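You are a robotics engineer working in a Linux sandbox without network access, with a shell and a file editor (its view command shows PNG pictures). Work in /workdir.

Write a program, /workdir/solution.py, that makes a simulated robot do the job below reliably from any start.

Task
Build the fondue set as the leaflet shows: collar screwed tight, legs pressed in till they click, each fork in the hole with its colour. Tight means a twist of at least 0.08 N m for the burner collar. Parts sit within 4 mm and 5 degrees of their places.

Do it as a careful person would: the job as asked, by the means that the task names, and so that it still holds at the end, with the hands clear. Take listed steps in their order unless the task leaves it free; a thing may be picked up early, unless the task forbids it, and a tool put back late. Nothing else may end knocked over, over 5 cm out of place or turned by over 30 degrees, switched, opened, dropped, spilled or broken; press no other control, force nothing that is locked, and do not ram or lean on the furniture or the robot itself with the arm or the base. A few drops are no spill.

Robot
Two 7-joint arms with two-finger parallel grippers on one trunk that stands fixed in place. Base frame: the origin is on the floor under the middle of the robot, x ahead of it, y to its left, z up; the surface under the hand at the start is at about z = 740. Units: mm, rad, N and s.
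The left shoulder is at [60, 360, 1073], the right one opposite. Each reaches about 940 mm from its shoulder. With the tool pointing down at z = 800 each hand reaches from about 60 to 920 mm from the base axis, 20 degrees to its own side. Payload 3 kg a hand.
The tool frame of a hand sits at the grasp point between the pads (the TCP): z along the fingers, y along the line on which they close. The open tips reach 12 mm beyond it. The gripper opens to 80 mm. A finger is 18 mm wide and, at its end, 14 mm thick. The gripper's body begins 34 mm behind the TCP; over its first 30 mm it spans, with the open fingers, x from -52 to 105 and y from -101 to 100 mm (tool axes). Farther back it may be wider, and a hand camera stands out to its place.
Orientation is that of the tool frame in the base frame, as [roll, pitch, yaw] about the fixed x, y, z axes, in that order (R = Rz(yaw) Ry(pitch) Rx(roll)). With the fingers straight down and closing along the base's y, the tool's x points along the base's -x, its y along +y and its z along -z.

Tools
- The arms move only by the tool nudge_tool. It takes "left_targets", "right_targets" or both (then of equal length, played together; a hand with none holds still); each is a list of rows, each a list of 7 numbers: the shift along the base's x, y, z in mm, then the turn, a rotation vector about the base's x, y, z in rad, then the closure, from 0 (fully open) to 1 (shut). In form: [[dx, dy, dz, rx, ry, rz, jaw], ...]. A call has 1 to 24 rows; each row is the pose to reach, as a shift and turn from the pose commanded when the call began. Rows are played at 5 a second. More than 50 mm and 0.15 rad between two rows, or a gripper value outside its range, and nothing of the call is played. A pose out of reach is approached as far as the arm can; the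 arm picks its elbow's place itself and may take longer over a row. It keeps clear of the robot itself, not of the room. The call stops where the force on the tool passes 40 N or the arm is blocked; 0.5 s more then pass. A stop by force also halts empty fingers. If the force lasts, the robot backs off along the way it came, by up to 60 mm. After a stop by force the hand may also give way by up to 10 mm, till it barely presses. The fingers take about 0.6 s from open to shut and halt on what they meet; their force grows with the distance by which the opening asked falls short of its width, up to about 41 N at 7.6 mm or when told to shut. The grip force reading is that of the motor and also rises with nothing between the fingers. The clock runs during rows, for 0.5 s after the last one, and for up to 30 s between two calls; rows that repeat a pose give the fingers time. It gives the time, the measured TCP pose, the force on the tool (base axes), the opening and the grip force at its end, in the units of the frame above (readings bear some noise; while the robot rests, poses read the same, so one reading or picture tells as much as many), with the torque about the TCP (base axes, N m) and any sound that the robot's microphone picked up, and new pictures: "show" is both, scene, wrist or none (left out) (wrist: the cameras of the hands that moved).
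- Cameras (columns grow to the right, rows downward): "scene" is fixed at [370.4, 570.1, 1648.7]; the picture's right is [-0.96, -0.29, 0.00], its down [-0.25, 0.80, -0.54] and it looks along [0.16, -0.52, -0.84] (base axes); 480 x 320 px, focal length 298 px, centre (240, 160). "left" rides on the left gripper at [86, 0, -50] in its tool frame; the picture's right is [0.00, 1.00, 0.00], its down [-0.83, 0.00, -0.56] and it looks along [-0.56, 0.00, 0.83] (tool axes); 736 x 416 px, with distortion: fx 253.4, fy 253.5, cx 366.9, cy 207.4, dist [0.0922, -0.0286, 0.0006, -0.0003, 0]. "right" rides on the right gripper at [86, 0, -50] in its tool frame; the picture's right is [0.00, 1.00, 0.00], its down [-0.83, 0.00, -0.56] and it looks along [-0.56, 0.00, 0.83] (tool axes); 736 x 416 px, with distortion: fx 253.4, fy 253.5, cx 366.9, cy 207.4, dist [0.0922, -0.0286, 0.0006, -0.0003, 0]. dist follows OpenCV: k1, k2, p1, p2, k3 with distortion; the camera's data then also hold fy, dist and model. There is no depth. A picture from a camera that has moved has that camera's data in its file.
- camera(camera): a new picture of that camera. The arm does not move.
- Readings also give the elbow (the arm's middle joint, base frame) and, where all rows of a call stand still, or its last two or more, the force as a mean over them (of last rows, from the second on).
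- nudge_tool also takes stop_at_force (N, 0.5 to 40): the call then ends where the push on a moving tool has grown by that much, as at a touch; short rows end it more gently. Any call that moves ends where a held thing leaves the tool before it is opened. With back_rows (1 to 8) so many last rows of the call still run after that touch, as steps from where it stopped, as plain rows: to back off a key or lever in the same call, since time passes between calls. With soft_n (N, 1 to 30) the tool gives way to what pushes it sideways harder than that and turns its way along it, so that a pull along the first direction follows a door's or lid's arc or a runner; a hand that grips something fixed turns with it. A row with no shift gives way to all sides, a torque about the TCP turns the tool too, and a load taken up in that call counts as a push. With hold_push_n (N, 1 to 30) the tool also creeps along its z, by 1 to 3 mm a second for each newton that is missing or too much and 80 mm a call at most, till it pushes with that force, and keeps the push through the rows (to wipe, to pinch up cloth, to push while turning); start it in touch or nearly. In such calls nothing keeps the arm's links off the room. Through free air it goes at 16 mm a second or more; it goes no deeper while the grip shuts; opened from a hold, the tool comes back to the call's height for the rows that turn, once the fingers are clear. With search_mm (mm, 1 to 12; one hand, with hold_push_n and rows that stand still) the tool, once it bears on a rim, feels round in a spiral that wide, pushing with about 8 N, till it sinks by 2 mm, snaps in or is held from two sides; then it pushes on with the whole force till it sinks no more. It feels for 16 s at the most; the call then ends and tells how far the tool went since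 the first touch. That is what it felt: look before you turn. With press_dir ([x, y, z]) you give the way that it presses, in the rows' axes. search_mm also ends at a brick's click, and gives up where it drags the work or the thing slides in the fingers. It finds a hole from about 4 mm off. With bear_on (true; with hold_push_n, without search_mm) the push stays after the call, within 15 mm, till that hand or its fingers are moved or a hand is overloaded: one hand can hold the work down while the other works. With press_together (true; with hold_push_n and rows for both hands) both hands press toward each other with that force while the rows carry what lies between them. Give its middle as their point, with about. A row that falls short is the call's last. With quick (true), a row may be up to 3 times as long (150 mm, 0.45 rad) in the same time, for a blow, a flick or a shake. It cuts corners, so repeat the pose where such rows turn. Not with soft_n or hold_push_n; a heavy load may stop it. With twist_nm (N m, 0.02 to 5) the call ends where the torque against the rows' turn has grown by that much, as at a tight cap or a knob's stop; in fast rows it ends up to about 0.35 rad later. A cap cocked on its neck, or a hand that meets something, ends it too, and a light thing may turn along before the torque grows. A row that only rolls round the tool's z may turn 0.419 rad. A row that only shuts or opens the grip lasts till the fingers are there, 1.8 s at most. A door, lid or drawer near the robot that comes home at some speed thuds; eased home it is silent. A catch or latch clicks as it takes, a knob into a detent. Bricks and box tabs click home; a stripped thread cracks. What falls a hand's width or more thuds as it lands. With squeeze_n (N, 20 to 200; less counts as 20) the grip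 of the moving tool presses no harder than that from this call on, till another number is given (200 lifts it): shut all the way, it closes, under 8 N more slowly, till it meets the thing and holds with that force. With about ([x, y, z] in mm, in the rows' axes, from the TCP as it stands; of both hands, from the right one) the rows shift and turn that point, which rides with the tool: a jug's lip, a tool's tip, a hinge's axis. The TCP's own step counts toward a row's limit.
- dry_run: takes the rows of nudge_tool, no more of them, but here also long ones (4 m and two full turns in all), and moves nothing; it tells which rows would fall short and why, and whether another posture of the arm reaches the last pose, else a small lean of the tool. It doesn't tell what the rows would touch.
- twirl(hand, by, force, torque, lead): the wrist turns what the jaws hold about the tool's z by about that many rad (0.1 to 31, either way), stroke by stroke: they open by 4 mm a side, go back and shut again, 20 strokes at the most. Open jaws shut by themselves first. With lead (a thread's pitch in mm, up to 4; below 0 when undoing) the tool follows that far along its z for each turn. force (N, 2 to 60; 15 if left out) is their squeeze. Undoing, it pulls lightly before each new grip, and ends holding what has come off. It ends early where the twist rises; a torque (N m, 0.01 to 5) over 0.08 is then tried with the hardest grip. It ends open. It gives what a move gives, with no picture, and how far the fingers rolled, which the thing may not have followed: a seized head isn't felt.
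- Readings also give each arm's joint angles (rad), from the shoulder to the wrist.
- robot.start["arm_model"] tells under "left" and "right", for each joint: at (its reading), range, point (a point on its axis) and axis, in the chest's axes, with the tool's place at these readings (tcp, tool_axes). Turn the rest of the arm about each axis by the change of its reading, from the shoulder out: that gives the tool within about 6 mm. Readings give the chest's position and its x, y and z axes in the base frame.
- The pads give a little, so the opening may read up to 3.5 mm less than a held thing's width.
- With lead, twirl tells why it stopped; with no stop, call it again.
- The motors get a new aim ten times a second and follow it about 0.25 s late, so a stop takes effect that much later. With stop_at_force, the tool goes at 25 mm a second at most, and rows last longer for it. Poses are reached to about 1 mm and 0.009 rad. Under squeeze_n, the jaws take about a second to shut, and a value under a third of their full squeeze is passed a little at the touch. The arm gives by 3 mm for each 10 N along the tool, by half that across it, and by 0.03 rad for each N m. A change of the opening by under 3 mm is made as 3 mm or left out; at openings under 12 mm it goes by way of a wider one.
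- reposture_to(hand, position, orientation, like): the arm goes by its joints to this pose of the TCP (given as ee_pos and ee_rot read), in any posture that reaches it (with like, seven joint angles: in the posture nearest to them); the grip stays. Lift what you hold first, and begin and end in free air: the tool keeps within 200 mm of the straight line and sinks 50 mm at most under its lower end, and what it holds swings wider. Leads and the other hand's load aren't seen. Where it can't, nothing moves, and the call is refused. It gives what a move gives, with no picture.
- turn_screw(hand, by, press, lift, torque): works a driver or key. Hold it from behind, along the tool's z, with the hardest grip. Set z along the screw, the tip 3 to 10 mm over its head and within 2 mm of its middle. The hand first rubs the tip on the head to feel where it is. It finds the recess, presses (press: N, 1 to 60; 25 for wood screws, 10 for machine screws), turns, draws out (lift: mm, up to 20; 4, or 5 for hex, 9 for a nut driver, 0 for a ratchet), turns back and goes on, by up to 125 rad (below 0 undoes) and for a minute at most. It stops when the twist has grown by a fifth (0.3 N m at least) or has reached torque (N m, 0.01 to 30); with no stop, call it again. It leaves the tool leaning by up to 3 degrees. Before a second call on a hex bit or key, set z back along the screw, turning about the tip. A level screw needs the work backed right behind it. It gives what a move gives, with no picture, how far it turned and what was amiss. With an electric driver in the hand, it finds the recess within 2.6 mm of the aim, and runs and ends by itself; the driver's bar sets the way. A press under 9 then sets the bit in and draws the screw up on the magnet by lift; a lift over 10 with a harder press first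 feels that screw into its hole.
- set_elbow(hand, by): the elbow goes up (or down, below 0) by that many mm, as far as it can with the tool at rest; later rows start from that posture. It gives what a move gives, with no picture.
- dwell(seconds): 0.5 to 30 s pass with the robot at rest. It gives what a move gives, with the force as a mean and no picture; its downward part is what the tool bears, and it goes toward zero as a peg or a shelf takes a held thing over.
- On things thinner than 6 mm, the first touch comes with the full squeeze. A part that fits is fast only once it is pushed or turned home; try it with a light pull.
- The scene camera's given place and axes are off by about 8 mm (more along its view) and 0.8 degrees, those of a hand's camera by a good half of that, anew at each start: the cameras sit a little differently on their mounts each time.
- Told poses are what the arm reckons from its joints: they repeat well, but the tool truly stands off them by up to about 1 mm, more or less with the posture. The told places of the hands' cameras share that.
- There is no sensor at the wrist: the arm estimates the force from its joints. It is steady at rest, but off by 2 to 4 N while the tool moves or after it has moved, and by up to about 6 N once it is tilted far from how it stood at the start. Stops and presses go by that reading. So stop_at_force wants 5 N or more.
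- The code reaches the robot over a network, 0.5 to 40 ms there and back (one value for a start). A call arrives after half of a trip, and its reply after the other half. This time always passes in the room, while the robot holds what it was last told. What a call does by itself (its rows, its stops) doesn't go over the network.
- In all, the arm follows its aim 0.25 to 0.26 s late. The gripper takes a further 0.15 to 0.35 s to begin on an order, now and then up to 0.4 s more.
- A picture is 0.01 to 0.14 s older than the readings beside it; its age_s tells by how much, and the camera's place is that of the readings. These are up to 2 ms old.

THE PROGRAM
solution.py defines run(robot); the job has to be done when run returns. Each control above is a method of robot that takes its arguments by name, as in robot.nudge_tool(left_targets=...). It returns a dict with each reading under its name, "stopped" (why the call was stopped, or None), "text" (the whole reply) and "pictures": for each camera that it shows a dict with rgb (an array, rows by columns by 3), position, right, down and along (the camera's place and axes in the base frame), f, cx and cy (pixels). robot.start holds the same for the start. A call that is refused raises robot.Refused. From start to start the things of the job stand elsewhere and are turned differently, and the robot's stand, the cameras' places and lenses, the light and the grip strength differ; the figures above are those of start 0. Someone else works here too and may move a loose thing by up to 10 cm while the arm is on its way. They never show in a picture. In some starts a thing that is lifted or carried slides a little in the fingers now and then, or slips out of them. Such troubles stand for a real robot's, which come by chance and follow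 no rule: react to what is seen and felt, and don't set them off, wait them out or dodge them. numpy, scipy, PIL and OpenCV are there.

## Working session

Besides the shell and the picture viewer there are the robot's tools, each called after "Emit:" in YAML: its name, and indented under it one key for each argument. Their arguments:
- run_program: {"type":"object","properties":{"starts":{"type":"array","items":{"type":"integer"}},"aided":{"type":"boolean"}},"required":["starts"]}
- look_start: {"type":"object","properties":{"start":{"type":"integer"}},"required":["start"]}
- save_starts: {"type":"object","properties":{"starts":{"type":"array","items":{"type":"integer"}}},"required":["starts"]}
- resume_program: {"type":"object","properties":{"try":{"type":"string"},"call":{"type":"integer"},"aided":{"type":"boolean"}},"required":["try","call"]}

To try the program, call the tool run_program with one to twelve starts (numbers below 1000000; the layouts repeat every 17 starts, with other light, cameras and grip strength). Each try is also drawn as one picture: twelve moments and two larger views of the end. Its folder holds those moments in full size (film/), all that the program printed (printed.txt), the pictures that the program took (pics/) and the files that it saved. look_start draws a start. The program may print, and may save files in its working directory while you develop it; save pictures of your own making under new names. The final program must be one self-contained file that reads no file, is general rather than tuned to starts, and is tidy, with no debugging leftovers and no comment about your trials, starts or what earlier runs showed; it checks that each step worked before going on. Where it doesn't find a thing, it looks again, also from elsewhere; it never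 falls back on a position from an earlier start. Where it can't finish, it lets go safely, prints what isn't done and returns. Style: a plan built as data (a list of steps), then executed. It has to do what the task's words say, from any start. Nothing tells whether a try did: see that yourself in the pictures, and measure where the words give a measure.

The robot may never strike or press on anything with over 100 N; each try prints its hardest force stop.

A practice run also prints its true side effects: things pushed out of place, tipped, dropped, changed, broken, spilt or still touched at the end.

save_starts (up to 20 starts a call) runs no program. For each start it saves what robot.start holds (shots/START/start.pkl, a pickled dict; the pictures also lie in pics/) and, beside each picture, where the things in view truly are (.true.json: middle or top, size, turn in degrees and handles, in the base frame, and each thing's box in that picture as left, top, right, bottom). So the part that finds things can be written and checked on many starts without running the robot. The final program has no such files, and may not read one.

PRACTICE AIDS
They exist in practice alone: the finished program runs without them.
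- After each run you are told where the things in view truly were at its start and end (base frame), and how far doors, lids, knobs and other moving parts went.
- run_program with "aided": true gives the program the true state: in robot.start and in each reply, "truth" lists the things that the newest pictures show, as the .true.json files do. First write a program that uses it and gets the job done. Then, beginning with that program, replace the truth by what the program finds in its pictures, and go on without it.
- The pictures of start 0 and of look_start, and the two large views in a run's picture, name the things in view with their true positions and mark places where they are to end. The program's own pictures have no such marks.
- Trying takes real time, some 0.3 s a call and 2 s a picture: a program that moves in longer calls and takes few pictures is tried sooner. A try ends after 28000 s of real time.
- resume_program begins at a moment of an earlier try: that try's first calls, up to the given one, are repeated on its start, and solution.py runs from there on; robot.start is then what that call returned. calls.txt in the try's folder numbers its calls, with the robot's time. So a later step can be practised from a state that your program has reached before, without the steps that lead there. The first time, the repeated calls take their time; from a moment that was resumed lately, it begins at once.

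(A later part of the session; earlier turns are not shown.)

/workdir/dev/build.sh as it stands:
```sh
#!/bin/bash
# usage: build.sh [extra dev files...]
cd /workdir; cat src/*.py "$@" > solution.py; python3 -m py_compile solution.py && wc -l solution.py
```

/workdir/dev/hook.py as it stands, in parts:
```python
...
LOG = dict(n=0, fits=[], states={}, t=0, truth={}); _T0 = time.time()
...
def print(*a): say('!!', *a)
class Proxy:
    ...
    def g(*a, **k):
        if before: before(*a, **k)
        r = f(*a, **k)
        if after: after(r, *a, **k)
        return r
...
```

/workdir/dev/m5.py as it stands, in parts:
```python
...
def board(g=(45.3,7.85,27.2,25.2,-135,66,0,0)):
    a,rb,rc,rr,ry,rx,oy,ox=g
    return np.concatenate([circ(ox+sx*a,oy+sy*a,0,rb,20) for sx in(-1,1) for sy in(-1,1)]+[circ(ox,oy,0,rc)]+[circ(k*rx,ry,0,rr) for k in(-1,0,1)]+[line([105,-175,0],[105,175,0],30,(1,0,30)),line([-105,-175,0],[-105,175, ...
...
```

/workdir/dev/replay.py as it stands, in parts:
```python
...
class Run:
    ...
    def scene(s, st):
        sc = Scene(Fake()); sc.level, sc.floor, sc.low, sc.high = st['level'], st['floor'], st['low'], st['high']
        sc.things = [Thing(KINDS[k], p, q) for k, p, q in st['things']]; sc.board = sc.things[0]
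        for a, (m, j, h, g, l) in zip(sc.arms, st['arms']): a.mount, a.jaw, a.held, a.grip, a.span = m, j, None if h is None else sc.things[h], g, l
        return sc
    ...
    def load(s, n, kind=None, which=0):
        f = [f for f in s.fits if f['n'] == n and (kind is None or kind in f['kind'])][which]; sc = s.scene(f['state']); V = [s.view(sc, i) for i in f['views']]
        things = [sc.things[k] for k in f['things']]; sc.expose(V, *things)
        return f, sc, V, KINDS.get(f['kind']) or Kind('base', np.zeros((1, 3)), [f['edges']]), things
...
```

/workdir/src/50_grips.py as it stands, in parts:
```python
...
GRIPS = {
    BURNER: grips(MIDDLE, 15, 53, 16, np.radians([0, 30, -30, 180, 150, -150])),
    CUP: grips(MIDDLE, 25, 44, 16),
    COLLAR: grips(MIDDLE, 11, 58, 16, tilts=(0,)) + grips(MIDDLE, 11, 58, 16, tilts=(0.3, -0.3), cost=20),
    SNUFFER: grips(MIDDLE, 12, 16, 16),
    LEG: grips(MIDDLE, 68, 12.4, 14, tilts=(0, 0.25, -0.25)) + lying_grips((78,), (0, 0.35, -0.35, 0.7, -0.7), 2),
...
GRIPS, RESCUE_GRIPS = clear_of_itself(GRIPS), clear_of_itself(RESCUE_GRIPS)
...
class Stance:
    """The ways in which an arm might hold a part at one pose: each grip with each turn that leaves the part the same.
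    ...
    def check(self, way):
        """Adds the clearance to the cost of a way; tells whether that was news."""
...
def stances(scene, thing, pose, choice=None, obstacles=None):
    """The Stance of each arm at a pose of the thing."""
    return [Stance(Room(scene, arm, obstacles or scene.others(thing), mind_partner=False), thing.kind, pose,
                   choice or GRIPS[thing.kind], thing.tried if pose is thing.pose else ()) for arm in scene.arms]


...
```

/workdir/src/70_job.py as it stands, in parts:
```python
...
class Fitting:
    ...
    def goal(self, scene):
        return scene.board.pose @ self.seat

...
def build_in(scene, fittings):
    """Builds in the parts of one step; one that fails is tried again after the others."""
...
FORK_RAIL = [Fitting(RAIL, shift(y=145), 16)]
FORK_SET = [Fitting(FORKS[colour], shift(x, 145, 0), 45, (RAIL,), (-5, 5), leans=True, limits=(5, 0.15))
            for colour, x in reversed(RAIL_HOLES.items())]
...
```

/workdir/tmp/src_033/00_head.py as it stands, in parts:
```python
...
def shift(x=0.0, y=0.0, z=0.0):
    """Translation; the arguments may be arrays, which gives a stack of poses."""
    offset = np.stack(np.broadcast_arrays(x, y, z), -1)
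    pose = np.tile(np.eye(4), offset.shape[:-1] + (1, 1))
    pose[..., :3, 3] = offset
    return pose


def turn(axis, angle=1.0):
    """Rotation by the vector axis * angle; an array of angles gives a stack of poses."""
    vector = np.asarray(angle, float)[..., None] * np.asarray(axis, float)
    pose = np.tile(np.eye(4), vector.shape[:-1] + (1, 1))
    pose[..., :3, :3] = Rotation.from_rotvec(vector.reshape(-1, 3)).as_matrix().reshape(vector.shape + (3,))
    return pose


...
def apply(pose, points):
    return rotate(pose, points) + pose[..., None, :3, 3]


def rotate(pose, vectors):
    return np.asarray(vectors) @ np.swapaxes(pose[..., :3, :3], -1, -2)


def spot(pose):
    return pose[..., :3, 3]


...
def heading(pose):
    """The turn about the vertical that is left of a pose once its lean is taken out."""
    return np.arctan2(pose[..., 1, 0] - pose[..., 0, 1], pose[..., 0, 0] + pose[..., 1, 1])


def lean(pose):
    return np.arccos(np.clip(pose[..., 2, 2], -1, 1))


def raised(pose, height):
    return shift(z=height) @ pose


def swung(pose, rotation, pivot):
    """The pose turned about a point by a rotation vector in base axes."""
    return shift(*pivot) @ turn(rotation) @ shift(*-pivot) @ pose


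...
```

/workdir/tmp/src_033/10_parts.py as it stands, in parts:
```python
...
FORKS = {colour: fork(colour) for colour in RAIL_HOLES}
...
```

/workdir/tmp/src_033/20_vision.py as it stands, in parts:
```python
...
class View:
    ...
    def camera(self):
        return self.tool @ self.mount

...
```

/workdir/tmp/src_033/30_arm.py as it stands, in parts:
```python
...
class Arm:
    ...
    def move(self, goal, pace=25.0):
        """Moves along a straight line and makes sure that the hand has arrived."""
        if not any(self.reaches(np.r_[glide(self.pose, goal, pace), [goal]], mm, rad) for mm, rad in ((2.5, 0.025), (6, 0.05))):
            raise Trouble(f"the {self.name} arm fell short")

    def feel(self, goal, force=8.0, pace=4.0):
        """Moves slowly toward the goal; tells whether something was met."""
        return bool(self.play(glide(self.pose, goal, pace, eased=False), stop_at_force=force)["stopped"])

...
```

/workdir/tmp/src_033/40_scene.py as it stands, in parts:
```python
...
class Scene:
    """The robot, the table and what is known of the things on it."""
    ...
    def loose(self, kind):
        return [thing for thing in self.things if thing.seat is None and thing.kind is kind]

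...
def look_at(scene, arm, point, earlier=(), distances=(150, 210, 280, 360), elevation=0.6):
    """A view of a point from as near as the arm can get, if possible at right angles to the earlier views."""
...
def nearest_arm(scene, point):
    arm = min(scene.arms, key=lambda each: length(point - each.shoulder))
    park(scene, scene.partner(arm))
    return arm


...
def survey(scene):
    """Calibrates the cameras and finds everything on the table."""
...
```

```bash
cd /workdir; cat > dev/fk2.py <<'E'
import pickle, glob, sys, numpy as np, re
from scipy.spatial.transform import Rotation as R
np.set_printoptions(precision=2, suppress=True, linewidth=200)
for r in sorted(sum((glob.glob(f'/workdir/runs/{a}*') for a in sys.argv[1:]), [])):
    L = pickle.load(open(r+'/log.pkl','rb')); print(r.split('/')[-1])
    lines=open(r+'/log.txt').read().split('\n'); cur=None
    for l in lines:
        if '===' in l: cur=l
        if '  pick ' in l: hand=l.split()[2]; pk=l
        if 'inserted at' in l and 'fork' in cur and 'rail' not in cur:
            n=int(l[1:l.index(']')]); n=max(k for k in L['reads'] if k<=n); rd=L['reads'][n]
            M=R.from_euler('xyz',rd[hand+'_ee_rot']).as_matrix()
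            print('  ',cur[cur.index('===')+4:].split('real')[0], hand, np.array(rd[hand+'_ee_pos']), 'z',M[:,2],'y',M[:,1], pk[pk.index('grip'):pk.index(' z ')])
E
python3 dev/fk2.py 033_start51 033_start54 033_start62;  grep -h RES runs/030*/log.txt | awk '{print $3}' | sort -u | while read k; do echo -n "$k: "; grep -h "RES $k " runs/030*/log.txt | sed 's/.*free (array(//; s/), /t/; s/, [0-9.]*)$//' | tr -d ' ' | tr '\n' ' '; echo; done; awk '/=== .* blue fork/,/=== .* green fork/' runs/033_start51/log.txt | cut -c1-220
```

```text
033_start51
   14 purple fork t=1058  left [720.3 112.9 967.3] z [ 0.92  0.27 -0.27] y [ 0.28 -0.96  0.  ] grip [ 10.   0. 200.]
   15 white fork t=1178  left [692.2 113.2 966.5] z [ 0.92  0.27 -0.27] y [ 0.28 -0.96  0.  ] grip [ 10.   0. 200.]
   16 blue fork t=1305  left [667.2 114.  967. ] z [ 0.92  0.27 -0.28] y [ 0.28 -0.96  0.  ] grip [ 10.   0. 200.]
   17 green fork t=1424  right [645.7 115.5 919.2] z [ 0.94 -0.23 -0.27] y [-0.24 -0.97  0.01] grip [  4.   0. 153.]
   18 yellow fork t=1546  left [620.  112.8 904.6] z [ 0.96  0.02 -0.27] y [ 0.02 -1.   -0.  ] grip [  4.   0. 138.]
   19 red fork t=1636  left [594.9 113.7 904.2] z [ 0.96  0.02 -0.28] y [ 0.02 -1.   -0.  ] grip [  4.   0. 138.]
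033_start54
   14 purple fork t=1106  left [721.3 -56.1 975. ] z [ 0.97 -0.01 -0.26] y [-0.01 -1.   -0.  ] grip [  4.   0. 204.]
   15 white fork t=1303  left [690.8 -55.4 967.7] z [ 0.96  0.   -0.29] y [ 0. -1.  0.] grip [ 10.   0. 200.]
   16 blue fork t=1448  left [665.8 -55.6 966.7] z [ 0.96  0.   -0.29] y [ 0. -1. -0.] grip [ 10.   0. 200.]
   17 green fork t=1594  left [644.9 -54.6 903.8] z [ 0.93 -0.25 -0.28] y [-0.26 -0.97 -0.  ] grip [  4.   0. 138.]
   18 yellow fork t=1706  left [619.3 -54.8 919.2] z [ 0.96  0.   -0.27] y [ 0. -1.  0.] grip [  4.   0. 153.]
   19 red fork t=1814  left [592.1 -55.2 919.3] z [ 0.96  0.01 -0.27] y [ 0.01 -1.   -0.  ] grip [  4.   0. 153.]
033_start62
   14 purple fork t=1370  left [716.4  48.1 967.7] z [ 0.93  0.24 -0.28] y [ 0.25 -0.97 -0.  ] grip [ 10.   0. 200.]
   15 white fork t=1501  left [687.7  48.4 968.3] z [ 0.91  0.24 -0.33] y [ 0.26 -0.97  0.  ] grip [ 10.   0. 200.]
   16 blue fork t=1629  left [662.8  47.8 967. ] z [ 0.93  0.24 -0.28] y [ 0.25 -0.97 -0.  ] grip [ 10.   0. 200.]
   17 green fork t=1750  left [642.4  51.5 969.9] z [ 0.97 -0.01 -0.26] y [-0.01 -1.   -0.  ] grip [  4.   0. 204.]
   18 yellow fork t=1844  left [616.4  51.6 904.4] z [ 0.96 -0.01 -0.26] y [-0.   -1.    0.01] grip [  4.   0. 138.]
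   19 red fork t=1997  left [590.2  52.1 919.7] z [ 0.96 -0.01 -0.27] y [-0.01 -1.    0.  ] grip [  4.   0. 153.]
C135_-16: [-4.,4.]t2 [-5.,4.]t3 [-5.,4.]t3 [-5.,3.]t2 
C135_0: [-5.,4.]t3 [-5.,3.]t2 [-3.,3.]t1 [-3.,4.]t2 
C135_14: [-5.,2.]t2 [-4.,4.]t2 [-4.,4.]t2 [-3.,3.]t2 
C225_-16: [-4.,-4.]t2 [-8.,-4.]t5 [-4.,-5.]t2 [-3.,-5.]t2 
C225_0: [-5.,-5.]t3 [-4.,-5.]t2 [-5.,-6.]t4 [-4.,-4.]t2 
C225_14: [-5.,-6.]t4 [-4.,-5.]t3 [-4.,-5.]t3 [-5.,-6.]t4 
C45_-16: [5.,4.]t3 [5.,5.]t3 [7.,4.]t5 [5.,4.]t2 
C45_0: [4.,4.]t2 [4.,4.]t3 [4.,4.]t3 [6.,5.]t5 
C45_14: [4.,3.]t2 [5.,4.]t3 [4.,4.]t3 [6.,4.]t4 
y_-16: [0.,5.]t2 [-1.,5.]t2 [0.,4.]t2 [1.,5.]t2 
y_0: [-1.,4.]t2 [6.,5.]t5 [0.,4.]t1 [-1.,4.]t2 
y_14: [-1.,3.]t1 [-2.,5.]t2 [-2.,5.]t3 [-2.,3.]t1 
[645] === 16 blue fork t=1305 real=2014
[645]   pick left [537. 387. 760.] cost 4.0 grip [ 10.   0. 150.] z [-0.96  0.   -0.28] q [-0.24  0.05  0.23  2.77  0.34  0.05 -0.43]
[650]     fit blue fork x1 0.75 d [ 0.19 -0.26 -0.13] [-0.  -0.  -0.6]
[650]     fit blue fork x1 0.75 d [ 0.07 -0.01 -0.12] [-0. -0. -0.]
[650]     fit red fork x1 0.75 d [ 0.34  0.   -0.12] [-0.  -0.  -0.1]
[650]     fit yellow fork x1 0.74 d [0.35 0.26 0.01] [ 0.   0.  -0.4]
[650]     fit green fork x1 0.71 d [ 0.31  0.85 -0.31] [-0. -0.  0.]
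[652]     fit blue fork x1 0.60 d [-0.38  0.06  0.06] [0. 0. 0.]
[652]     fit blue fork x2 0.65 d [ 0.14 -0.02 -0.05] [ 0.  0. -0.]
[654]     fit blue fork x1 0.58 d [-0.3  -0.03  0.21] [ 0.   0.  -0.1]
[654]     fit blue fork x2 0.59 d [0.02 0.03 0.01] [0. 0. 0.]
[655]   picked: op 10.7 F [1.1 1.5 1.3] M [-0.11 -0.2   0.14]
[657]     fit red fork x1 0.77 d [-0.57  0.34  0.02] [ 0.  -0.  -0.5]
[657]     fit yellow fork x1 0.75 d [-0.24  0.58 -0.05] [ 0.   0.  -0.2]
[657]     fit green fork x1 0.64 d [ 0.06  0.56 -0.19] [-0.  -0.1 -0.5]
[657]   set down at [750. 280. 746.]
[665]   pick left [750. 280. 747.] cost 1.7 grip [ 10.   0. 200.] z [-0.96  0.   -0.28] q [-0.06  0.53  0.04  1.94  0.43  0.57 -1.43]
[668]     fit blue fork x1 0.70 d [-0.04  0.09 -0.1 ] [-0.  -0.  -0.5]
[668]     fit blue fork x1 0.70 d [ 0.02 -0.04 -0.08] [-0. -0. -0.]
[668]     fit red fork x1 0.68 d [ 0.05  0.56 -0.14] [0.  0.  0.3]
[668]     fit yellow fork x1 -1.00 d [0. 0. 0.] [0. 0. 0.]
[670]     fit blue fork x1 0.58 d [ 0.09  0.51 -0.27] [-0.1 -0.   0.1]
[670]     fit blue fork x2 0.63 d [ 0.19 -0.6  -0.26] [-0. -0. -0.]
[672]     fit blue fork x1 0.45 d [-0.06  0.48 -0.05] [-0. -0.  0.]
[672]     fit blue fork x2 0.52 d [ 0.19 -0.4  -0.17] [-0. -0.  0.]
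[673]   picked: op 10.6 F [1.1 1.3 1.2] M [-0.18 -0.11  0.02]
[675]     fit red fork x1 0.54 d [ 0.    0.02 -0.02] [ 0.  -0.  -0.1]
[675]     fit yellow fork x1 0.32 d [ 0.07  0.8  -0.09] [0.  0.  0.4]
[675]     fit green fork x1 0.57 d [ 0.03  0.3  -0.24] [0.  0.1 0.1]
[675]   insert
[687]     fit blue fork x1 0.55 d [-0.11  0.   -0.39] [0.  0.1 0. ]
[687]     fit board x1 -1.00 d [0. 0. 0.] [0. 0. 0.]
[687]     fit base x2 0.54 d [-0.37  0.44  0.12] [-0. -0.  0.]
[690]     fit blue fork x1 0.61 d [-0.61  0.   -0.28] [0.  0.2 0. ]
[690]     fit board x1 -1.00 d [0. 0. 0.] [0. 0. 0.]
[690]     fit base x2 0.53 d [-0.39  0.53  0.1 ] [0. 0. 0.]
[693]    l {'stop_at_force': 7} [667.1 113.8 967. ] F [ 2.3  2.1 -1.3] op 10.6 | stopped in row 10 
[696]   inserted at [-0.23 -1.11  0.67] F [ 2.6  2.7 -2.9]
[698]    l {'stop_at_force': 6} [663.3 117.4 967.1] F [ 4.  -0.3 -1.2] op 10.6 | stopped in row 4 
[707]     fit board x2 -1.00 d [0. 0. 0.] [0. 0. 0.]
[707]     fit blue fork x2 0.59 d [ 0.18 -1.17  0.64] [ 2.6  1.5 -0. ]
[707] === 17 green fork t=1424 real=2193
```

```bash
cd /workdir; cat dev/replay.py | head -40; grep -h RES runs/028*/log.txt runs/029*/log.txt | cut -c1-130 | sed 's/array//; s/held.*free//' | tr -s ' ' | head -70
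```

```text
from lib import *
import json
KINDS = {k.name: k for k in list(globals().values()) + list(FORKS.values()) if isinstance(k, Kind)}
class Fake:
    class Refused(Exception): pass
    def __init__(s, n=0): s.start = pickle.load(open(f'/workdir/shots/{n}/start.pkl', 'rb'))
class Run:
    def __init__(s, name):
        s.dir = sorted(glob.glob(f'/workdir/runs/{name}*'))[0]; s.log = pickle.load(open(s.dir + '/log.pkl', 'rb')); s.fits = s.log['fits']
        cams = [int(l.split()[0]) for l in open(s.dir + '/calls.txt') if l.split()[-1] == 'camera']
        pics = sorted((f for f in glob.glob(s.dir + '/pics/*.png') if not os.path.basename(f).startswith('000')), key=lambda f: int(os.path.basename(f).split('_')[0]))
        s.pics = dict(zip(cams[::-1], pics[::-1]))
    def scene(s, st):
        sc = Scene(Fake()); sc.level, sc.floor, sc.low, sc.high = st['level'], st['floor'], st['low'], st['high']
        sc.things = [Thing(KINDS[k], p, q) for k, p, q in st['things']]; sc.board = sc.things[0]
        for a, (m, j, h, g, l) in zip(sc.arms, st['arms']): a.mount, a.jaw, a.held, a.grip, a.span = m, j, None if h is None else sc.things[h], g, l
        return sc
    def view(s, sc, i):
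        f = s.pics[i['n']]; P = json.load(open(f[:-3] + 'json'))
        P['rgb'] = cv2.imread(f)[..., ::-1]; sc.arms[0].readings.update(i['arms'])
        skin = np.concatenate([a.skin() for a in sc.arms])
        return View(P, i['tool'], i['mount'], i['hand'], skin[length(skin - spot(i['tool'] @ i['mount'])) > 45])
    def load(s, n, kind=None, which=0):
        f = [f for f in s.fits if f['n'] == n and (kind is None or kind in f['kind'])][which]; sc = s.scene(f['state']); V = [s.view(sc, i) for i in f['views']]
        things = [sc.things[k] for k in f['things']]; sc.expose(V, *things)
        return f, sc, V, KINDS.get(f['kind']) or Kind('base', np.zeros((1, 3)), [f['edges']]), things
def pic_view(R, n, mounts=None):
    f = R.pics[n]; P = json.load(open(f[:-3] + 'json')); P['rgb'] = cv2.imread(f)[..., ::-1]; hand = 'left' if 'left' in f else 'right'
    sc = Scene(Fake()); arm = sc.arms[hand == 'right']
    cam = shift(*P['position']); cam[:3, :3] = Rotation.from_matrix(np.transpose([P[k] for k in ('right', 'down', 'along')])).as_matrix()
    tool = cam @ inverse(arm.mount); v = View(P, tool, mounts[hand] if mounts else arm.mount, hand, apply(tool, hand_skin(80)[length(hand_skin(80) - spot(arm.mount)) > 45])); v.hide_behind(np.zeros((0, 3)), 10); v.n = n; v.age = P['age_s']
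    return v
if __name__ == '__main__':
    R = Run(sys.argv[1]); ims = []; size = int(os.environ.get('S', 420))
    for a in sys.argv[2:]:
        n, *k = a.split(':'); f, sc, V, kind, th = R.load(int(n), k[0] if k else None, -1)
        for v in V if os.environ.get('ALL') else V[-1:]: ims.append(overlay(v, [(kind, f['best'])], size, pad=int(os.environ.get('PAD', 15)), full=bool(os.environ.get('FULL'))))
    montage('a', ims, min(len(ims), int(os.environ.get('C', 3))))
[515] RES +y [-0.27 0.96] 3 0.02 (array([-2., 4.]), 2, 128.0)
[527] RES +x [0.96 0.27] 3 0.02 (array([5., 0.]), 3, 128.0)
[539] RES -y [ 0.27 -0.96] 3 0.02 (array([ 2., -5.]), 2, 128.0)
[551] RES -x [-0.96 -0.27] 3 0.02 (array([-3., -2.]), 2, 129.0)
[563] RES xy [0.49 0.87] 3 0.02 (array([5., 5.]), 4, 129.0)
[575] RES +y [-0.27 0.96] 0 0.04 (array([-2., 5.]), 3, 129.0)
[587] RES +x [0.96 0.27] 0 0.04 (array([6., 1.]), 4, 129.0)
[599] RES -y [ 0.27 -0.96] 0 0.04 (array([ 3., -7.]), 5, 129.0)
[611] RES -x [-0.96 -0.27] 0 0.04 (array([-5., -2.]), 2, 128.0)
[623] RES xy [0.49 0.87] 0 0.04 (array([6., 5.]), 4, 128.0)
[635] RES +y [-0.27 0.96] -3 0.04 (array([-5., 6.]), 5, 128.0)
[647] RES +x [0.96 0.27] -3 0.04 (array([6., 2.]), 5, 128.0)
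[659] RES -y [ 0.27 -0.96] -3 0.04 (array([ 3., -7.]), 5, 128.0)
[671] RES -x [-0.96 -0.27] -3 0.04 (array([-6., -7.]), 6, 126.0)
[683] RES xy [0.49 0.87] -3 0.04 (array([8., 6.]), 6, 126.0)
[514] RES y [-0.27 0.96] 4 0.015 (([-1., 4.]), 2, 128.0)
[524] RES Y [0. 1.] 4 0.015 (([6., 6.]), 5, 130.0)
[534] RES Y5 [0. 1.] 5 0.005 (([6., 4.]), 5, 130.0)
[544] RES x [0.96 0.27] 4 0.015 (([5., 3.]), 3, 129.0)
[554] RES -x [-0.96 -0.27] 4 0.015 (([-4., -1.]), 2, 129.0)
[564] RES y [-0.27 0.96] 4 0.015 (([-2., 4.]), 2, 129.0)
[574] RES Y [0. 1.] 4 0.015 (([-1., 4.]), 2, 129.0)
[584] RES Y5 [0. 1.] 5 0.005 (([6., 4.]), 5, 129.0)
[594] RES x [0.96 0.27] 4 0.015 (([6., 2.]), 3, 128.0)
[604] RES -x [-0.96 -0.27] 4 0.015 (([-5., -1.]), 3, 128.0)
[614] RES y [-0.27 0.96] 4 0.015 (([-2., 3.]), 1, 129.0)
[624] RES Y [0. 1.] 4 0.015 (([6., 4.]), 5, 128.0)
[634] RES Y5 [0. 1.] 5 0.005 (([6., 4.]), 4, 128.0)
[644] RES x [0.96 0.27] 4 0.015 (([4., 0.]), 2, 128.0)
[654] RES -x [-0.96 -0.27] 4 0.015 (([-4., -5.]), 3, 129.0)
[664] RES y [-0.27 0.96] 4 0.015 (([5., 4.]), 3, 129.0)
[674] RES Y [0. 1.] 4 0.015 (([6., 6.]), 5, 129.0)
[684] RES Y5 [0. 1.] 5 0.005 (([6., 5.]), 5, 129.0)
[694] RES x [0.96 0.27] 4 0.015 (([6., 0.]), 3, 128.0)
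[704] RES -x [-0.96 -0.27] 4 0.015 (([-3., -2.]), 1, 128.0)
[714] RES y [-0.27 0.96] 4 0.015 (([-1., 3.]), 1, 129.0)
[724] RES Y [0. 1.] 4 0.015 (([0., 3.]), 1, 128.0)
[734] RES Y5 [0. 1.] 5 0.005 (([-6., -6.]), 6, 129.0)
[744] RES x [0.96 0.27] 4 0.015 (([ 5., -1.]), 2, 128.0)
[754] RES -x [-0.96 -0.27] 4 0.015 (([-5., -5.]), 4, 128.0)
[764] RES y [-0.27 0.96] 4 0.015 (([-1., 4.]), 2, 128.0)
[774] RES Y [0. 1.] 4 0.015 (([5., 4.]), 3, 129.0)
[784] RES Y5 [0. 1.] 5 0.005 (([0., 3.]), 1, 129.0)
[794] RES x [0.96 0.27] 4 0.015 (([6., 1.]), 3, 128.0)
[804] RES -x [-0.96 -0.27] 4 0.015 (([-4., -2.]), 2, 128.0)
[814] RES y [-0.27 0.96] 4 0.015 (([-2., 3.]), 1, 128.0)
[824] RES Y [0. 1.] 4 0.015 (([0., 4.]), 2, 128.0)
[834] RES Y5 [0. 1.] 5 0.005 (([6., 5.]), 5, 129.0)
[844] RES x [0.96 0.27] 4 0.015 (([5., 2.]), 3, 128.0)
[854] RES -x [-0.96 -0.27] 4 0.015 (([-4., 0.]), 2, 129.0)
```

```bash
cd /workdir/dev; cat > fk3.py <<'E'
from replay import *
for r in sorted(glob.glob('/workdir/runs/033*')+glob.glob('/workdir/runs/027*')):
    R = Run(r.split('/')[-1]); out=[]
    for i in (14,16,19):
        sc = R.scene(R.log['states'][i][1]); f = FORK_SET[i-14]; th = sc.loose(f.kind)[0]
        ch = [g for g in GRIPS[th.kind] if g.cost < 1]
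        best = {}
        for arm, st in zip(sc.arms, stances(sc, th, f.goal(sc), ch)):
            az = np.rint(np.degrees(np.arctan2(st.tools[..., 1, 2], st.tools[..., 0, 2]) - heading(sc.board.pose)) / 15) * 15
            for a in (-15, 0, 15):
                for way in zip(*np.nonzero((az == a) & np.isfinite(st.costs))): st.check(way)
                c = np.where(az == a, st.costs + np.array([g.cost for g in ch])[:, None], np.inf)
                best[arm.name[0], a] = c.min()
        out.append(' '.join('%s%s' % (h, np.array([best[h, a] for a in (-15, 0, 15)]).round(1)) for h in 'lr'))
    print(r[-7:], spot(sc.board.pose)[:2].round(), *out, sep=' | ')
E
OMP_NUM_THREADS=1 python3 fk3.py
```

```text
start38 | [ 656. -110.] | l[1.7 0.5 0.5] r[0.5 0.5 0.6] | l[2.1 0.5 1. ] r[0.9 0.5 1. ] | l[1.6 0.2 0.8] r[0.8 0.2 0.8]
start39 | [651.   9.] | l[inf 1.  0.4] r[0.8 0.7 2.2] | l[inf  1.  1.] r[1.2 0.7 1.5] | l[inf 0.5 0.7] r[1.  0.4 1. ]
start40 | [664. -65.] | l[1.7 0.5 0.5] r[0.5 0.5 0.6] | l[2.  0.5 1. ] r[0.9 0.5 1. ] | l[1.5 0.2 0.8] r[0.8 0.2 0.8]
start41 | [667.   7.] | l[inf 1.  0.5] r[0.8 0.7 2.5] | l[inf  1.  1.] r[1.2 0.7 1.5] | l[inf 0.6 0.8] r[1.1 0.5 1. ]
start42 | [ 663. -150.] | l[1.1 0.5 0.5] r[0.5 0.5 1.3] | l[1.4 0.5 1. ] r[0.9 0.5 1.5] | l[1.  0.2 0.8] r[0.8 0.2 1.1]
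start43 | [544.  10.] | l[inf 0.4 0.4] r[0.7 0.6 0.7] | l[inf 0.4 0.9] r[1.1 0.6 1.2] | l[2.2 0.5 0.7] r[1.  0.4 0.9]
start50 | [ 642. -102.] | l[1.7 0.5 0.5] r[0.5 0.5 0.6] | l[2.  0.5 1. ] r[0.9 0.5 1. ] | l[1.4 0.2 0.7] r[0.8 0.2 0.8]
start51 | [667. -30.] | l[inf 0.5 0.5] r[0.6 0.6 0.6] | l[inf 0.5 1. ] r[1.  0.6 1.1] | l[inf 0.2 0.7] r[0.9 0.3 0.9]
start52 | [561.  10.] | l[inf 0.5 0.4] r[0.7 0.7 0.7] | l[inf 0.4 0.9] r[1.1 0.7 1.2] | l[inf 0.3 0.7] r[1.  0.4 1. ]
start53 | [661.   8.] | l[inf 0.8 0.4] r[0.8 0.7 1.4] | l[inf 0.7 1. ] r[1.2 0.7 1.2] | l[inf 0.3 0.7] r[1.  0.4 1. ]
start54 | [ 663. -200.] | l[0.5 0.5 0.5] r[0.5 0.5 1.9] | l[0.8 0.5 1. ] r[0.8 0.5 2.2] | l[0.8 0.2 0.8] r[0.7 0.2 1.7]
start62 | [660. -94.] | l[1.9 0.5 0.5] r[0.5 0.5 0.5] | l[2.2 0.5 1. ] r[0.9 0.5 1. ] | l[1.7 0.2 0.8] r[0.8 0.2 0.8]
start63 | [623. -16.] | l[inf 0.6 0.4] r[0.6 0.6 0.6] | l[inf 0.5 1. ] r[1.1 0.6 1.1] | l[inf 0.2 0.7] r[0.9 0.3 0.9]
start65 | [631. -62.] | l[inf 0.5 0.4] r[0.5 0.5 0.5] | l[inf 0.5 1. ] r[0.9 0.5 1. ] | l[inf 0.2 0.7] r[0.8 0.2 0.8]
start66 | [ 661. -134.] | l[1.2 0.5 0.5] r[0.5 0.5 1.1] | l[1.5 0.5 1. ] r[0.9 0.5 1.5] | l[1.  0.2 0.8] r[0.8 0.2 1.1]
```

```bash
cd /workdir; cat > dev/x_creep.py <<'E'
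VARS = [(0, 135, 5.5, .02), (0, 180, 4, .015), (0, 195, 4.5, .02), (0, 0, 4, .015), (0, 160, 5, .02), (-15, 180, 4.5, .02)]
CUR = {}
_init = Stance.__init__
def _sinit(s, room, kind, pose, choice, tried=()):
    _init(s, room, kind, pose, choice, tried)
    if kind in FORKS.values() and lean(pose) < 0.2:
        az = np.degrees(np.arctan2(s.tools[..., 1, 2], s.tools[..., 0, 2]) - heading(room.scene.board.pose))
        s.costs[np.abs(az - CUR['v'][0]) > 7.6] += 6
Stance.__init__ = _sinit
def lean_over(scene, arm):
    _, d, s, a = CUR['v']
    aside = rotate(scene.board.pose @ turn(Z, np.radians(d)), X)
    cornered = shift(*s * aside) @ arm.pose
    arm.move(raised(cornered, 2), 3)
    arm.feel(raised(cornered, -5), 6, 2)
    arm.move(swung(arm.pose, a * np.cross(Z, aside), spot(arm.held.pose)), 3)
    LOG.setdefault('creep', []).append((arm.held.kind.name, CUR['v'], LOG['n'], LOG['t'], spot(arm.grip)[2]))
def dev_run(robot):
    sc = Scene(robot); survey(sc)
    build_in(sc, FORK_RAIL)
    k = int(abs(robot.start['left_ee_pos'][0] + robot.start['right_ee_pos'][1]) * 10) % 6
    for i, f in enumerate(FORK_SET):
        CUR['v'] = VARS[(i + k) % 6]
        build_in(sc, [f])
    p = apply(sc.board.pose, [(0, 145, 120)])[0]
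    arm = nearest_arm(sc, p); look_at(sc, arm, p, (), (300, 360))
    for _ in range(20):
        robot.dwell(seconds=30); robot.camera(camera=arm.name)
E
dev/build.sh dev/hook.py dev/x_creep.py
```

```text
2246 solution.py
```

Emit:
run_program:
  starts: [68,69,70,71,72,73]
  aided: true

```text
start 68: the program ran to its end; ended at 1708 s after 531 calls; force stops 0; side effects: none; picture: runs/034_start68/film.png
truly, at the start (base frame, mm): fondue board middle [667.0, -30.0, 761.0], turned -89.0 degrees; burner bowl middle [495.0, -261.0, 753.0], turned -99.0 degrees; fuel cup middle [461.0, -187.0, 756.0], turned -175.0 degrees; snuffer middle [471.0, -9.0, 753.0], turned -75.0 degrees; pot ring middle [518.0, -458.0, 748.0], turned -22.0 degrees; cheese pot middle [766.0, -388.0, 778.0], turned 90.0 degrees; fork rail middle [745.0, 340.0, 762.0], turned -177.0 degrees; red dipping fork middle [531.0, 318.0, 760.0], turned -95.0 degrees; yellow dipping fork middle [540.0, 420.0, 760.0], turned -95.0 degrees; green dipping fork middle [526.0, 250.0, 760.0], turned -95.0 degrees; blue dipping fork middle [537.0, 386.0, 760.0], turned -95.0 degrees; white dipping fork middle [528.0, 284.0, 760.0], turned -95.0 degrees; purple dipping fork middle [534.0, 352.0, 760.0], turned -95.0 degrees; pickle bowl middle [826.0, 214.0, 761.0], turned -136.0 degrees; pickle bowl middle [846.0, 87.0, 761.0], turned 131.0 degrees; pickle bowl middle [839.0, -168.0, 761.0], turned -43.0 degrees
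truly, at the end (base frame, mm): fondue board middle [667.0, -30.0, 761.0], turned -89.0 degrees; burner bowl middle [495.0, -261.0, 753.0], turned -99.0 degrees; fuel cup middle [461.0, -187.0, 756.0], turned -175.0 degrees; snuffer middle [471.0, -9.0, 753.0], turned -75.0 degrees; pot ring middle [518.0, -458.0, 748.0], turned -22.0 degrees; cheese pot middle [766.0, -388.0, 778.0], turned 90.0 degrees; fork rail middle [663.0, 115.0, 788.0], turned -89.0 degrees; red dipping fork middle [593.0, 112.0, 873.0], turned 114.0 degrees; yellow dipping fork middle [620.0, 109.0, 873.0], turned 113.0 degrees; green dipping fork middle [645.0, 119.0, 873.0], turned 112.0 degrees; blue dipping fork middle [670.0, 122.0, 873.0], turned 100.0 degrees; white dipping fork middle [696.0, 121.0, 873.0], turned 114.0 degrees; purple dipping fork middle [736.0, 109.0, 873.0], turned 114.0 degrees; pickle bowl middle [826.0, 214.0, 761.0], turned -136.0 degrees; pickle bowl middle [846.0, 87.0, 761.0], turned 131.0 degrees; pickle bowl middle [839.0, -168.0, 761.0], turned -43.0 degrees

start 69: the program ran to its end; ended at 1865 s after 603 calls; force stops 0; side effects: none; picture: runs/034_start69/film.png
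truly, at the start (base frame, mm): fondue board middle [560.0, 9.0, 761.0], turned -90.0 degrees; snuffer middle [373.0, 26.0, 753.0], turned -90.0 degrees; pot ring middle [412.0, -409.0, 748.0], turned -53.0 degrees; cheese pot middle [668.0, -433.0, 778.0], turned -36.0 degrees; fork rail middle [821.0, 232.0, 762.0], turned 84.0 degrees; red dipping fork middle [577.0, 340.0, 760.0], turned -98.0 degrees; yellow dipping fork middle [590.0, 441.0, 760.0], turned -98.0 degrees; green dipping fork middle [568.0, 273.0, 760.0], turned -98.0 degrees; blue dipping fork middle [586.0, 407.0, 760.0], turned -98.0 degrees; white dipping fork middle [572.0, 306.0, 760.0], turned -98.0 degrees; purple dipping fork middle [581.0, 374.0, 760.0], turned -98.0 degrees; pickle bowl middle [748.0, 79.0, 761.0], turned -125.0 degrees; pickle bowl middle [705.0, -245.0, 761.0], turned -5.0 degrees; pickle bowl middle [738.0, -23.0, 761.0], turned -87.0 degrees; burner collar middle [380.0, -52.0, 752.0], turned 87.0 degrees; stand leg middle [415.0, 188.0, 800.0], turned -93.0 degrees
truly, at the end (base frame, mm): fondue board middle [560.0, 9.0, 761.0], turned -90.0 degrees; burner bowl middle [411.0, -242.0, 753.0], turned -80.0 degrees; fuel cup middle [361.0, -126.0, 756.0], turned -82.0 degrees; snuffer middle [373.0, 26.0, 753.0], turned -90.0 degrees; pot ring middle [412.0, -409.0, 748.0], turned -53.0 degrees; cheese pot middle [668.0, -433.0, 778.0], turned -36.0 degrees; fork rail middle [560.0, 155.0, 788.0], turned -90.0 degrees; red dipping fork middle [490.0, 153.0, 873.0], turned 112.0 degrees; yellow dipping fork middle [516.0, 155.0, 873.0], turned 110.0 degrees; green dipping fork middle [542.0, 160.0, 873.0], turned 112.0 degrees; blue dipping fork middle [579.0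, 161.0, 873.0], turned 158.0 degrees; white dipping fork middle [606.0, 162.0, 873.0], turned 112.0 degrees; purple dipping fork middle [632.0, 162.0, 873.0], turned 112.0 degrees; pickle bowl middle [748.0, 79.0, 761.0], turned -125.0 degrees; pickle bowl middle [705.0, -245.0, 761.0], turned -5.0 degrees; pickle bowl middle [738.0, -23.0, 761.0], turned -87.0 degrees

start 70: the program ran to its end; ended at 1676 s after 551 calls; force stops 0; side effects: none; picture: runs/034_start70/film.png
truly, at the start (base frame, mm): fondue board middle [661.0, 8.0, 761.0], turned -90.0 degrees; burner bowl middle [548.0, -281.0, 753.0], turned -157.0 degrees; fuel cup middle [499.0, -167.0, 756.0], turned -59.0 degrees; snuffer middle [495.0, 20.0, 753.0], turned -3.0 degrees; pot ring middle [593.0, -466.0, 748.0], turned -11.0 degrees; cheese pot middle [836.0, -392.0, 778.0], turned -13.0 degrees; fork rail middle [929.0, 359.0, 762.0], turned 62.0 degrees; red dipping fork middle [640.0, 364.0, 760.0], turned -106.0 degrees; yellow dipping fork middle [669.0, 462.0, 760.0], turned -106.0 degrees; green dipping fork middle [621.0, 298.0, 760.0], turned -106.0 degrees; blue dipping fork middle [659.0, 429.0, 760.0], turned -106.0 degrees; white dipping fork middle [631.0, 331.0, 760.0], turned -106.0 degrees; purple dipping fork middle [650.0, 396.0, 760.0], turned -106.0 degrees; pickle bowl middle [834.0, 131.0, 761.0], turned -152.0 degrees; pickle bowl middle [833.0, 21.0, 761.0], turned -35.0 degrees; pickle bowl middle [842.0, -182.0, 761.0], turned -7.0 degrees
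truly, at the end (base frame, mm): fondue board middle [661.0, 8.0, 761.0], turned -90.0 degrees; burner bowl middle [548.0, -281.0, 753.0], turned -157.0 degrees; fuel cup middle [499.0, -167.0, 756.0], turned -59.0 degrees; snuffer middle [495.0, 20.0, 753.0], turned -3.0 degrees; pot ring middle [593.0, -466.0, 748.0], turned -11.0 degrees; cheese pot middle [836.0, -392.0, 778.0], turned -13.0 degrees; fork rail middle [661.0, 154.0, 788.0], turned -90.0 degrees; red dipping fork middle [592.0, 159.0, 873.0], turned 111.0 degrees; yellow dipping fork middle [617.0, 155.0, 873.0], turned 98.0 degrees; green dipping fork middle [642.0, 157.0, 873.0], turned 111.0 degrees; blue dipping fork middle [680.0, 148.0, 873.0], turned 111.0 degrees; white dipping fork middle [694.0, 161.0, 873.0], turned 112.0 degrees; purple dipping fork middle [719.0, 146.0, 873.0], turned 112.0 degrees; pickle bowl middle [834.0, 131.0, 761.0], turned -152.0 degrees; pickle bowl middle [833.0, 21.0, 761.0], turned -35.0 degrees; pickle bowl middle [842.0, -182.0, 761.0], turned -7.0 degrees

start 71: the program ran to its end; ended at 1678 s after 548 calls; force stops 0; side effects: none; picture: runs/034_start71/film.png
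truly, at the start (base frame, mm): fondue board middle [663.0, -200.0, 761.0], turned -90.0 degrees; burner bowl middle [531.0, -456.0, 753.0], turned -78.0 degrees; fuel cup middle [487.0, -364.0, 756.0], turned -55.0 degrees; snuffer middle [748.0, -416.0, 753.0], turned -142.0 degrees; pot ring middle [541.0, -661.0, 748.0], turned 57.0 degrees; cheese pot middle [793.0, -640.0, 778.0], turned 86.0 degrees; fork rail middle [873.0, 186.0, 762.0], turned -47.0 degrees; red dipping fork middle [643.0, 142.0, 760.0], turned -86.0 degrees; yellow dipping fork middle [635.0, 244.0, 760.0], turned -86.0 degrees; green dipping fork middle [649.0, 74.0, 760.0], turned -86.0 degrees; blue dipping fork middle [638.0, 210.0, 760.0], turned -86.0 degrees; white dipping fork middle [646.0, 108.0, 760.0], turned -86.0 degrees; purple dipping fork middle [640.0, 176.0, 760.0], turned -86.0 degrees; pickle bowl middle [802.0, 37.0, 761.0], turned 82.0 degrees; pickle bowl middle [827.0, -101.0, 761.0], turned 13.0 degrees; pickle bowl middle [862.0, -233.0, 761.0], turned 179.0 degrees
truly, at the end (base frame, mm): fondue board middle [663.0, -200.0, 761.0], turned -90.0 degrees; burner bowl middle [531.0, -456.0, 753.0], turned -78.0 degrees; fuel cup middle [487.0, -364.0, 756.0], turned -55.0 degrees; snuffer middle [748.0, -416.0, 753.0], turned -142.0 degrees; pot ring middle [541.0, -661.0, 748.0], turned 57.0 degrees; cheese pot middle [793.0, -640.0, 778.0], turned 86.0 degrees; fork rail middle [662.0, -55.0, 788.0], turned -90.0 degrees; red dipping fork middle [592.0, -55.0, 873.0], turned 97.0 degrees; yellow dipping fork middle [617.0, -62.0, 873.0], turned 112.0 degrees; green dipping fork middle [655.0, -61.0, 873.0], turned 110.0 degrees; blue dipping fork middle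 [668.0, -47.0, 873.0], turned 113.0 degrees; white dipping fork middle [696.0, -55.0, 873.0], turned 113.0 degrees; purple dipping fork middle [722.0, -50.0, 873.0], turned 113.0 degrees; pickle bowl middle [802.0, 37.0, 761.0], turned 82.0 degrees; pickle bowl middle [827.0, -101.0, 761.0], turned 13.0 degrees; pickle bowl middle [862.0, -233.0, 761.0], turned 179.0 degrees

start 72: the program ran to its end; ended at 1509 s after 469 calls; force stops 0; side effects: none; picture: runs/034_start72/film.png
truly, at the start (base frame, mm): fondue board middle [656.0, -109.0, 761.0], turned -90.0 degrees; burner bowl middle [507.0, -365.0, 753.0], turned -79.0 degrees; fuel cup middle [481.0, -256.0, 756.0], turned -70.0 degrees; snuffer middle [484.0, -105.0, 753.0], turned -103.0 degrees; pot ring middle [530.0, -524.0, 748.0], turned -100.0 degrees; cheese pot middle [751.0, -487.0, 778.0], turned -154.0 degrees; fork rail middle [848.0, 82.0, 762.0], turned 177.0 degrees; red dipping fork middle [564.0, 272.0, 760.0], turned -66.0 degrees; yellow dipping fork middle [521.0, 365.0, 760.0], turned -66.0 degrees; green dipping fork middle [592.0, 210.0, 760.0], turned -66.0 degrees; blue dipping fork middle [535.0, 334.0, 760.0], turned -66.0 degrees; white dipping fork middle [578.0, 241.0, 760.0], turned -66.0 degrees; purple dipping fork middle [550.0, 303.0, 760.0], turned -66.0 degrees; pickle bowl middle [829.0, 242.0, 761.0], turned 94.0 degrees; pickle bowl middle [831.0, -124.0, 761.0], turned -128.0 degrees; pickle bowl middle [826.0, -241.0, 761.0], turned 39.0 degrees
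truly, at the end (base frame, mm): fondue board middle [656.0, -109.0, 761.0], turned -90.0 degrees; burner bowl middle [507.0, -365.0, 753.0], turned -79.0 degrees; fuel cup middle [481.0, -256.0, 756.0], turned -70.0 degrees; snuffer middle [484.0, -105.0, 753.0], turned -103.0 degrees; pot ring middle [530.0, -524.0, 748.0], turned -100.0 degrees; cheese pot middle [751.0, -487.0, 778.0], turned -154.0 degrees; fork rail middle [657.0, 36.0, 788.0], turned -90.0 degrees; red dipping fork middle [596.0, 38.0, 874.0], turned 109.0 degrees; yellow dipping fork middle [618.0, 32.0, 873.0], turned 110.0 degrees; green dipping fork middle [652.0, 36.0, 873.0], turned 112.0 degrees; blue dipping fork middle [668.0, 42.0, 873.0], turned 113.0 degrees; white dipping fork middle [691.0, 43.0, 873.0], turned 95.0 degrees; purple dipping fork middle [719.0, 40.0, 873.0], turned 112.0 degrees; pickle bowl middle [829.0, 242.0, 761.0], turned 94.0 degrees; pickle bowl middle [831.0, -124.0, 761.0], turned -128.0 degrees; pickle bowl middle [826.0, -241.0, 761.0], turned 39.0 degrees

start 73: the program ran to its end; ended at 1623 s after 516 calls; force stops 0; side effects: none; picture: runs/034_start73/film.png
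truly, at the start (base frame, mm): fondue board middle [651.0, 9.0, 761.0], turned -92.0 degrees; burner bowl middle [648.0, -238.0, 753.0], turned -107.0 degrees; fuel cup middle [462.0, -169.0, 756.0], turned -83.0 degrees; snuffer middle [433.0, 100.0, 753.0], turned 148.0 degrees; pot ring middle [593.0, -445.0, 748.0], turned -108.0 degrees; cheese pot middle [865.0, -364.0, 778.0], turned -110.0 degrees; fork rail middle [835.0, 236.0, 762.0], turned 91.0 degrees; red dipping fork middle [612.0, 358.0, 760.0], turned -87.0 degrees; yellow dipping fork middle [607.0, 460.0, 760.0], turned -87.0 degrees; green dipping fork middle [616.0, 290.0, 760.0], turned -87.0 degrees; blue dipping fork middle [609.0, 426.0, 760.0], turned -87.0 degrees; white dipping fork middle [614.0, 324.0, 760.0], turned -87.0 degrees; purple dipping fork middle [610.0, 392.0, 760.0], turned -87.0 degrees; pickle bowl middle [827.0, 364.0, 761.0], turned 103.0 degrees; pickle bowl middle [830.0, 121.0, 761.0], turned 107.0 degrees; pickle bowl middle [838.0, -44.0, 761.0], turned -147.0 degrees
truly, at the end (base frame, mm): fondue board middle [651.0, 9.0, 761.0], turned -92.0 degrees; burner bowl middle [678.0, -300.0, 753.0], turned -104.0 degrees; fuel cup middle [462.0, -169.0, 756.0], turned -83.0 degrees; snuffer middle [433.0, 100.0, 753.0], turned 148.0 degrees; pot ring middle [593.0, -445.0, 748.0], turned -108.0 degrees; cheese pot middle [865.0, -364.0, 778.0], turned -110.0 degrees; fork rail middle [655.0, 155.0, 788.0], turned -92.0 degrees; red dipping fork middle [585.0, 155.0, 873.0], turned 110.0 degrees; yellow dipping fork middle [611.0, 156.0, 873.0], turned 108.0 degrees; green dipping fork middle [637.0, 160.0, 873.0], turned 107.0 degrees; blue dipping fork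 middle [663.0, 154.0, 873.0], turned 97.0 degrees; white dipping fork middle [689.0, 157.0, 873.0], turned 111.0 degrees; purple dipping fork middle [727.0, 145.0, 873.0], turned 111.0 degrees; pickle bowl middle [827.0, 364.0, 761.0], turned 103.0 degrees; pickle bowl middle [830.0, 121.0, 761.0], turned 107.0 degrees; pickle bowl middle [838.0, -44.0, 761.0], turned -147.0 degrees
```

```bash
cd /workdir; cat > dev/creep2.py <<'E'
import pickle, glob, sys, numpy as np
H=dict(zip(("red", "yellow", "green", "blue", "white", "purple"), np.arange(-65.0, 66, 26)))
res={}
for r in sorted(sum((glob.glob(f'/workdir/runs/{a}*') for a in sys.argv[1:]), [])):
    L = pickle.load(open(r+'/log.pkl','rb')); T=L['truth']
    tm={int(l.split()[0]):float(l.split()[1]) for l in open(r+'/calls.txt') if l.split()[0].isdigit()}
    rail=T['fork rail'][-1][1]; a=np.radians(rail['yaw']+90); Rz=np.array([[np.cos(a),-np.sin(a)],[np.sin(a),np.cos(a)]])
    for name,v,n,t,h in L['creep']:
        c=name.split()[0]; seq=[(tm[k]-t,x) for k,x in T[c+' dipping fork'] if k>n+1 and k in tm]
        out=[]
        for dt in (5,120,300,600,900):
            if dt>seq[-1][0]+40: break
            x=min(seq,key=lambda s:abs(s[0]-dt))[1]; o=Rz.T@(np.array(x['centre'][:2])-rail['centre'][:2])-(H[c],0)
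            out.append(f"{x['tilt']}({o[0]:.0f},{o[1]:.0f})".ljust(10))
        res.setdefault(v,[]).append(f"{r[-2:]} {c[:3]} H{h:.0f} yaw{x['yaw']:.0f} ".ljust(22)+''.join(out))
    for l in open(r+'/log.txt'):
        if '!!' in l: print(r[-2:], l.strip())
for v in sorted(res): print(v); print('\n'.join('   '+s for s in res[v]))
E
python3 dev/creep2.py 034
```

```text
68 [233] !! mishap: the left arm finds no way
69 [322] !! mishap: the left arm finds no way
69 [334] !! mishap: the left arm finds no way
(-15, 180, 4.5, 0.02)
   68 blu H150 yaw100    3(-5,-1)  3(-5,-1)  6(-6,7)   6(-6,7)   6(-6,7)   
   70 yel H201 yaw98     3(-5,0)   3(-5,1)   3(-5,1)   3(-5,1)   
   71 red H138 yaw97     3(-5,0)   3(-5,0)   3(-5,0)   3(-5,0)   
   72 whi H149 yaw95     3(-6,0)   3(-6,0)   5(-6,7)   5(-5,7)   5(-5,7)   
   73 blu H201 yaw97     3(-5,-1)  3(-5,-1)  3(-5,-1)  3(-5,-1)  3(-5,-1)  
(0, 0, 4, 0.015)
   68 pur H175 yaw114    4(8,-1)   4(8,-1)   4(7,-2)   7(8,-7)   7(8,-7)   
   69 pur H200 yaw112    2(5,-1)   2(5,-1)   5(5,-8)   7(7,7)    7(7,7)    
   70 blu H200 yaw111    4(6,-7)   4(6,-6)   4(6,-6)   4(6,-6)   4(6,-6)   
   71 gre H138 yaw110    5(6,-6)   5(6,-6)   5(6,-6)   5(6,-6)   5(6,-6)   
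   72 red H153 yaw109    1(4,2)    1(4,2)    1(4,2)    1(4,2)    
   73 pur H201 yaw111    5(8,-0)   5(8,-0)   7(7,-7)   7(7,-7)   7(7,-7)   
(0, 135, 5.5, 0.02)
   68 gre H204 yaw112    2(-4,3)   3(-5,3)   3(-5,4)   3(-5,4)   
   69 gre H176 yaw112    3(-4,4)   3(-5,4)   3(-5,5)   3(-5,5)   
   70 red H153 yaw111    3(-4,5)   3(-4,5)   3(-4,5)   3(-4,5)   
   71 pur H199 yaw113    3(-4,4)   3(-4,4)   3(-4,5)   4(-5,5)   4(-5,5)   
   72 blu H200 yaw113    3(-6,5)   4(-6,5)   3(-2,6)   3(-2,6)   3(-2,6)   
   73 gre H138 yaw107    3(-5,3)   3(-5,4)   3(-5,4)   3(-5,4)   
(0, 160, 5, 0.02)
   68 whi H200 yaw114    3(-5,1)   3(-5,1)   3(-5,1)   4(-6,5)   4(-6,5)   
   69 whi H200 yaw112    2(-5,2)   2(-5,2)   7(7,7)    7(7,7)    7(7,7)    
   70 gre H138 yaw111    3(-5,2)   3(-5,2)   4(-6,3)   4(-6,3)   4(-6,3)   
   71 yel H154 yaw112    3(-5,2)   6(-6,-7)  6(-6,-7)  6(-6,-7)  
   72 pur H201 yaw112    2(-5,2)   2(-5,2)   3(-6,3)   2(-3,4)   2(-3,4)   
   73 whi H201 yaw111    2(-5,2)   2(-5,2)   3(-5,3)   3(-5,3)   3(-5,3)   
(0, 180, 4, 0.015)
   68 yel H138 yaw113    2(-4,-1)  3(-4,-5)  3(-4,-5)  3(-4,-5)  
   69 yel H153 yaw110    2(-5,0)   2(-5,0)   2(-5,0)   2(-5,0)   
   70 pur H201 yaw112    2(-4,-1)  2(-4,-1)  6(-6,-9)  7(-7,-8)  7(-7,-8)  
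   71 whi H201 yaw113    2(-4,0)   2(-4,0)   2(-4,0)   3(-5,0)   3(-5,0)   
   72 gre H154 yaw112    2(-5,1)   2(-6,1)   5(8,0)    5(8,0)    
   73 yel H153 yaw108    2(-5,-1)  2(-5,-1)  2(-5,-1)  2(-5,-1)  
(0, 195, 4.5, 0.02)
   68 red H138 yaw114    3(-5,-2)  3(-5,-2)  3(-5,-2)  3(-5,-2)  
   69 red H138 yaw112    3(-5,-2)  3(-5,-2)  3(-5,-2)  3(-5,-2)  
   70 whi H202 yaw112    2(-5,-3)  2(-4,-2)  6(-5,7)   6(-6,7)   6(-6,7)   
   71 blu H148 yaw113    3(-5,-2)  6(-6,7)   6(-7,7)   7(-7,8)   7(-7,8)   
   72 yel H138 yaw110    2(-5,-1)  2(0,-4)   2(0,-4)   2(0,-4)   
   73 red H153 yaw110    2(-5,-2)  2(-5,-2)  2(-5,-2)  2(-5,-2)  
```

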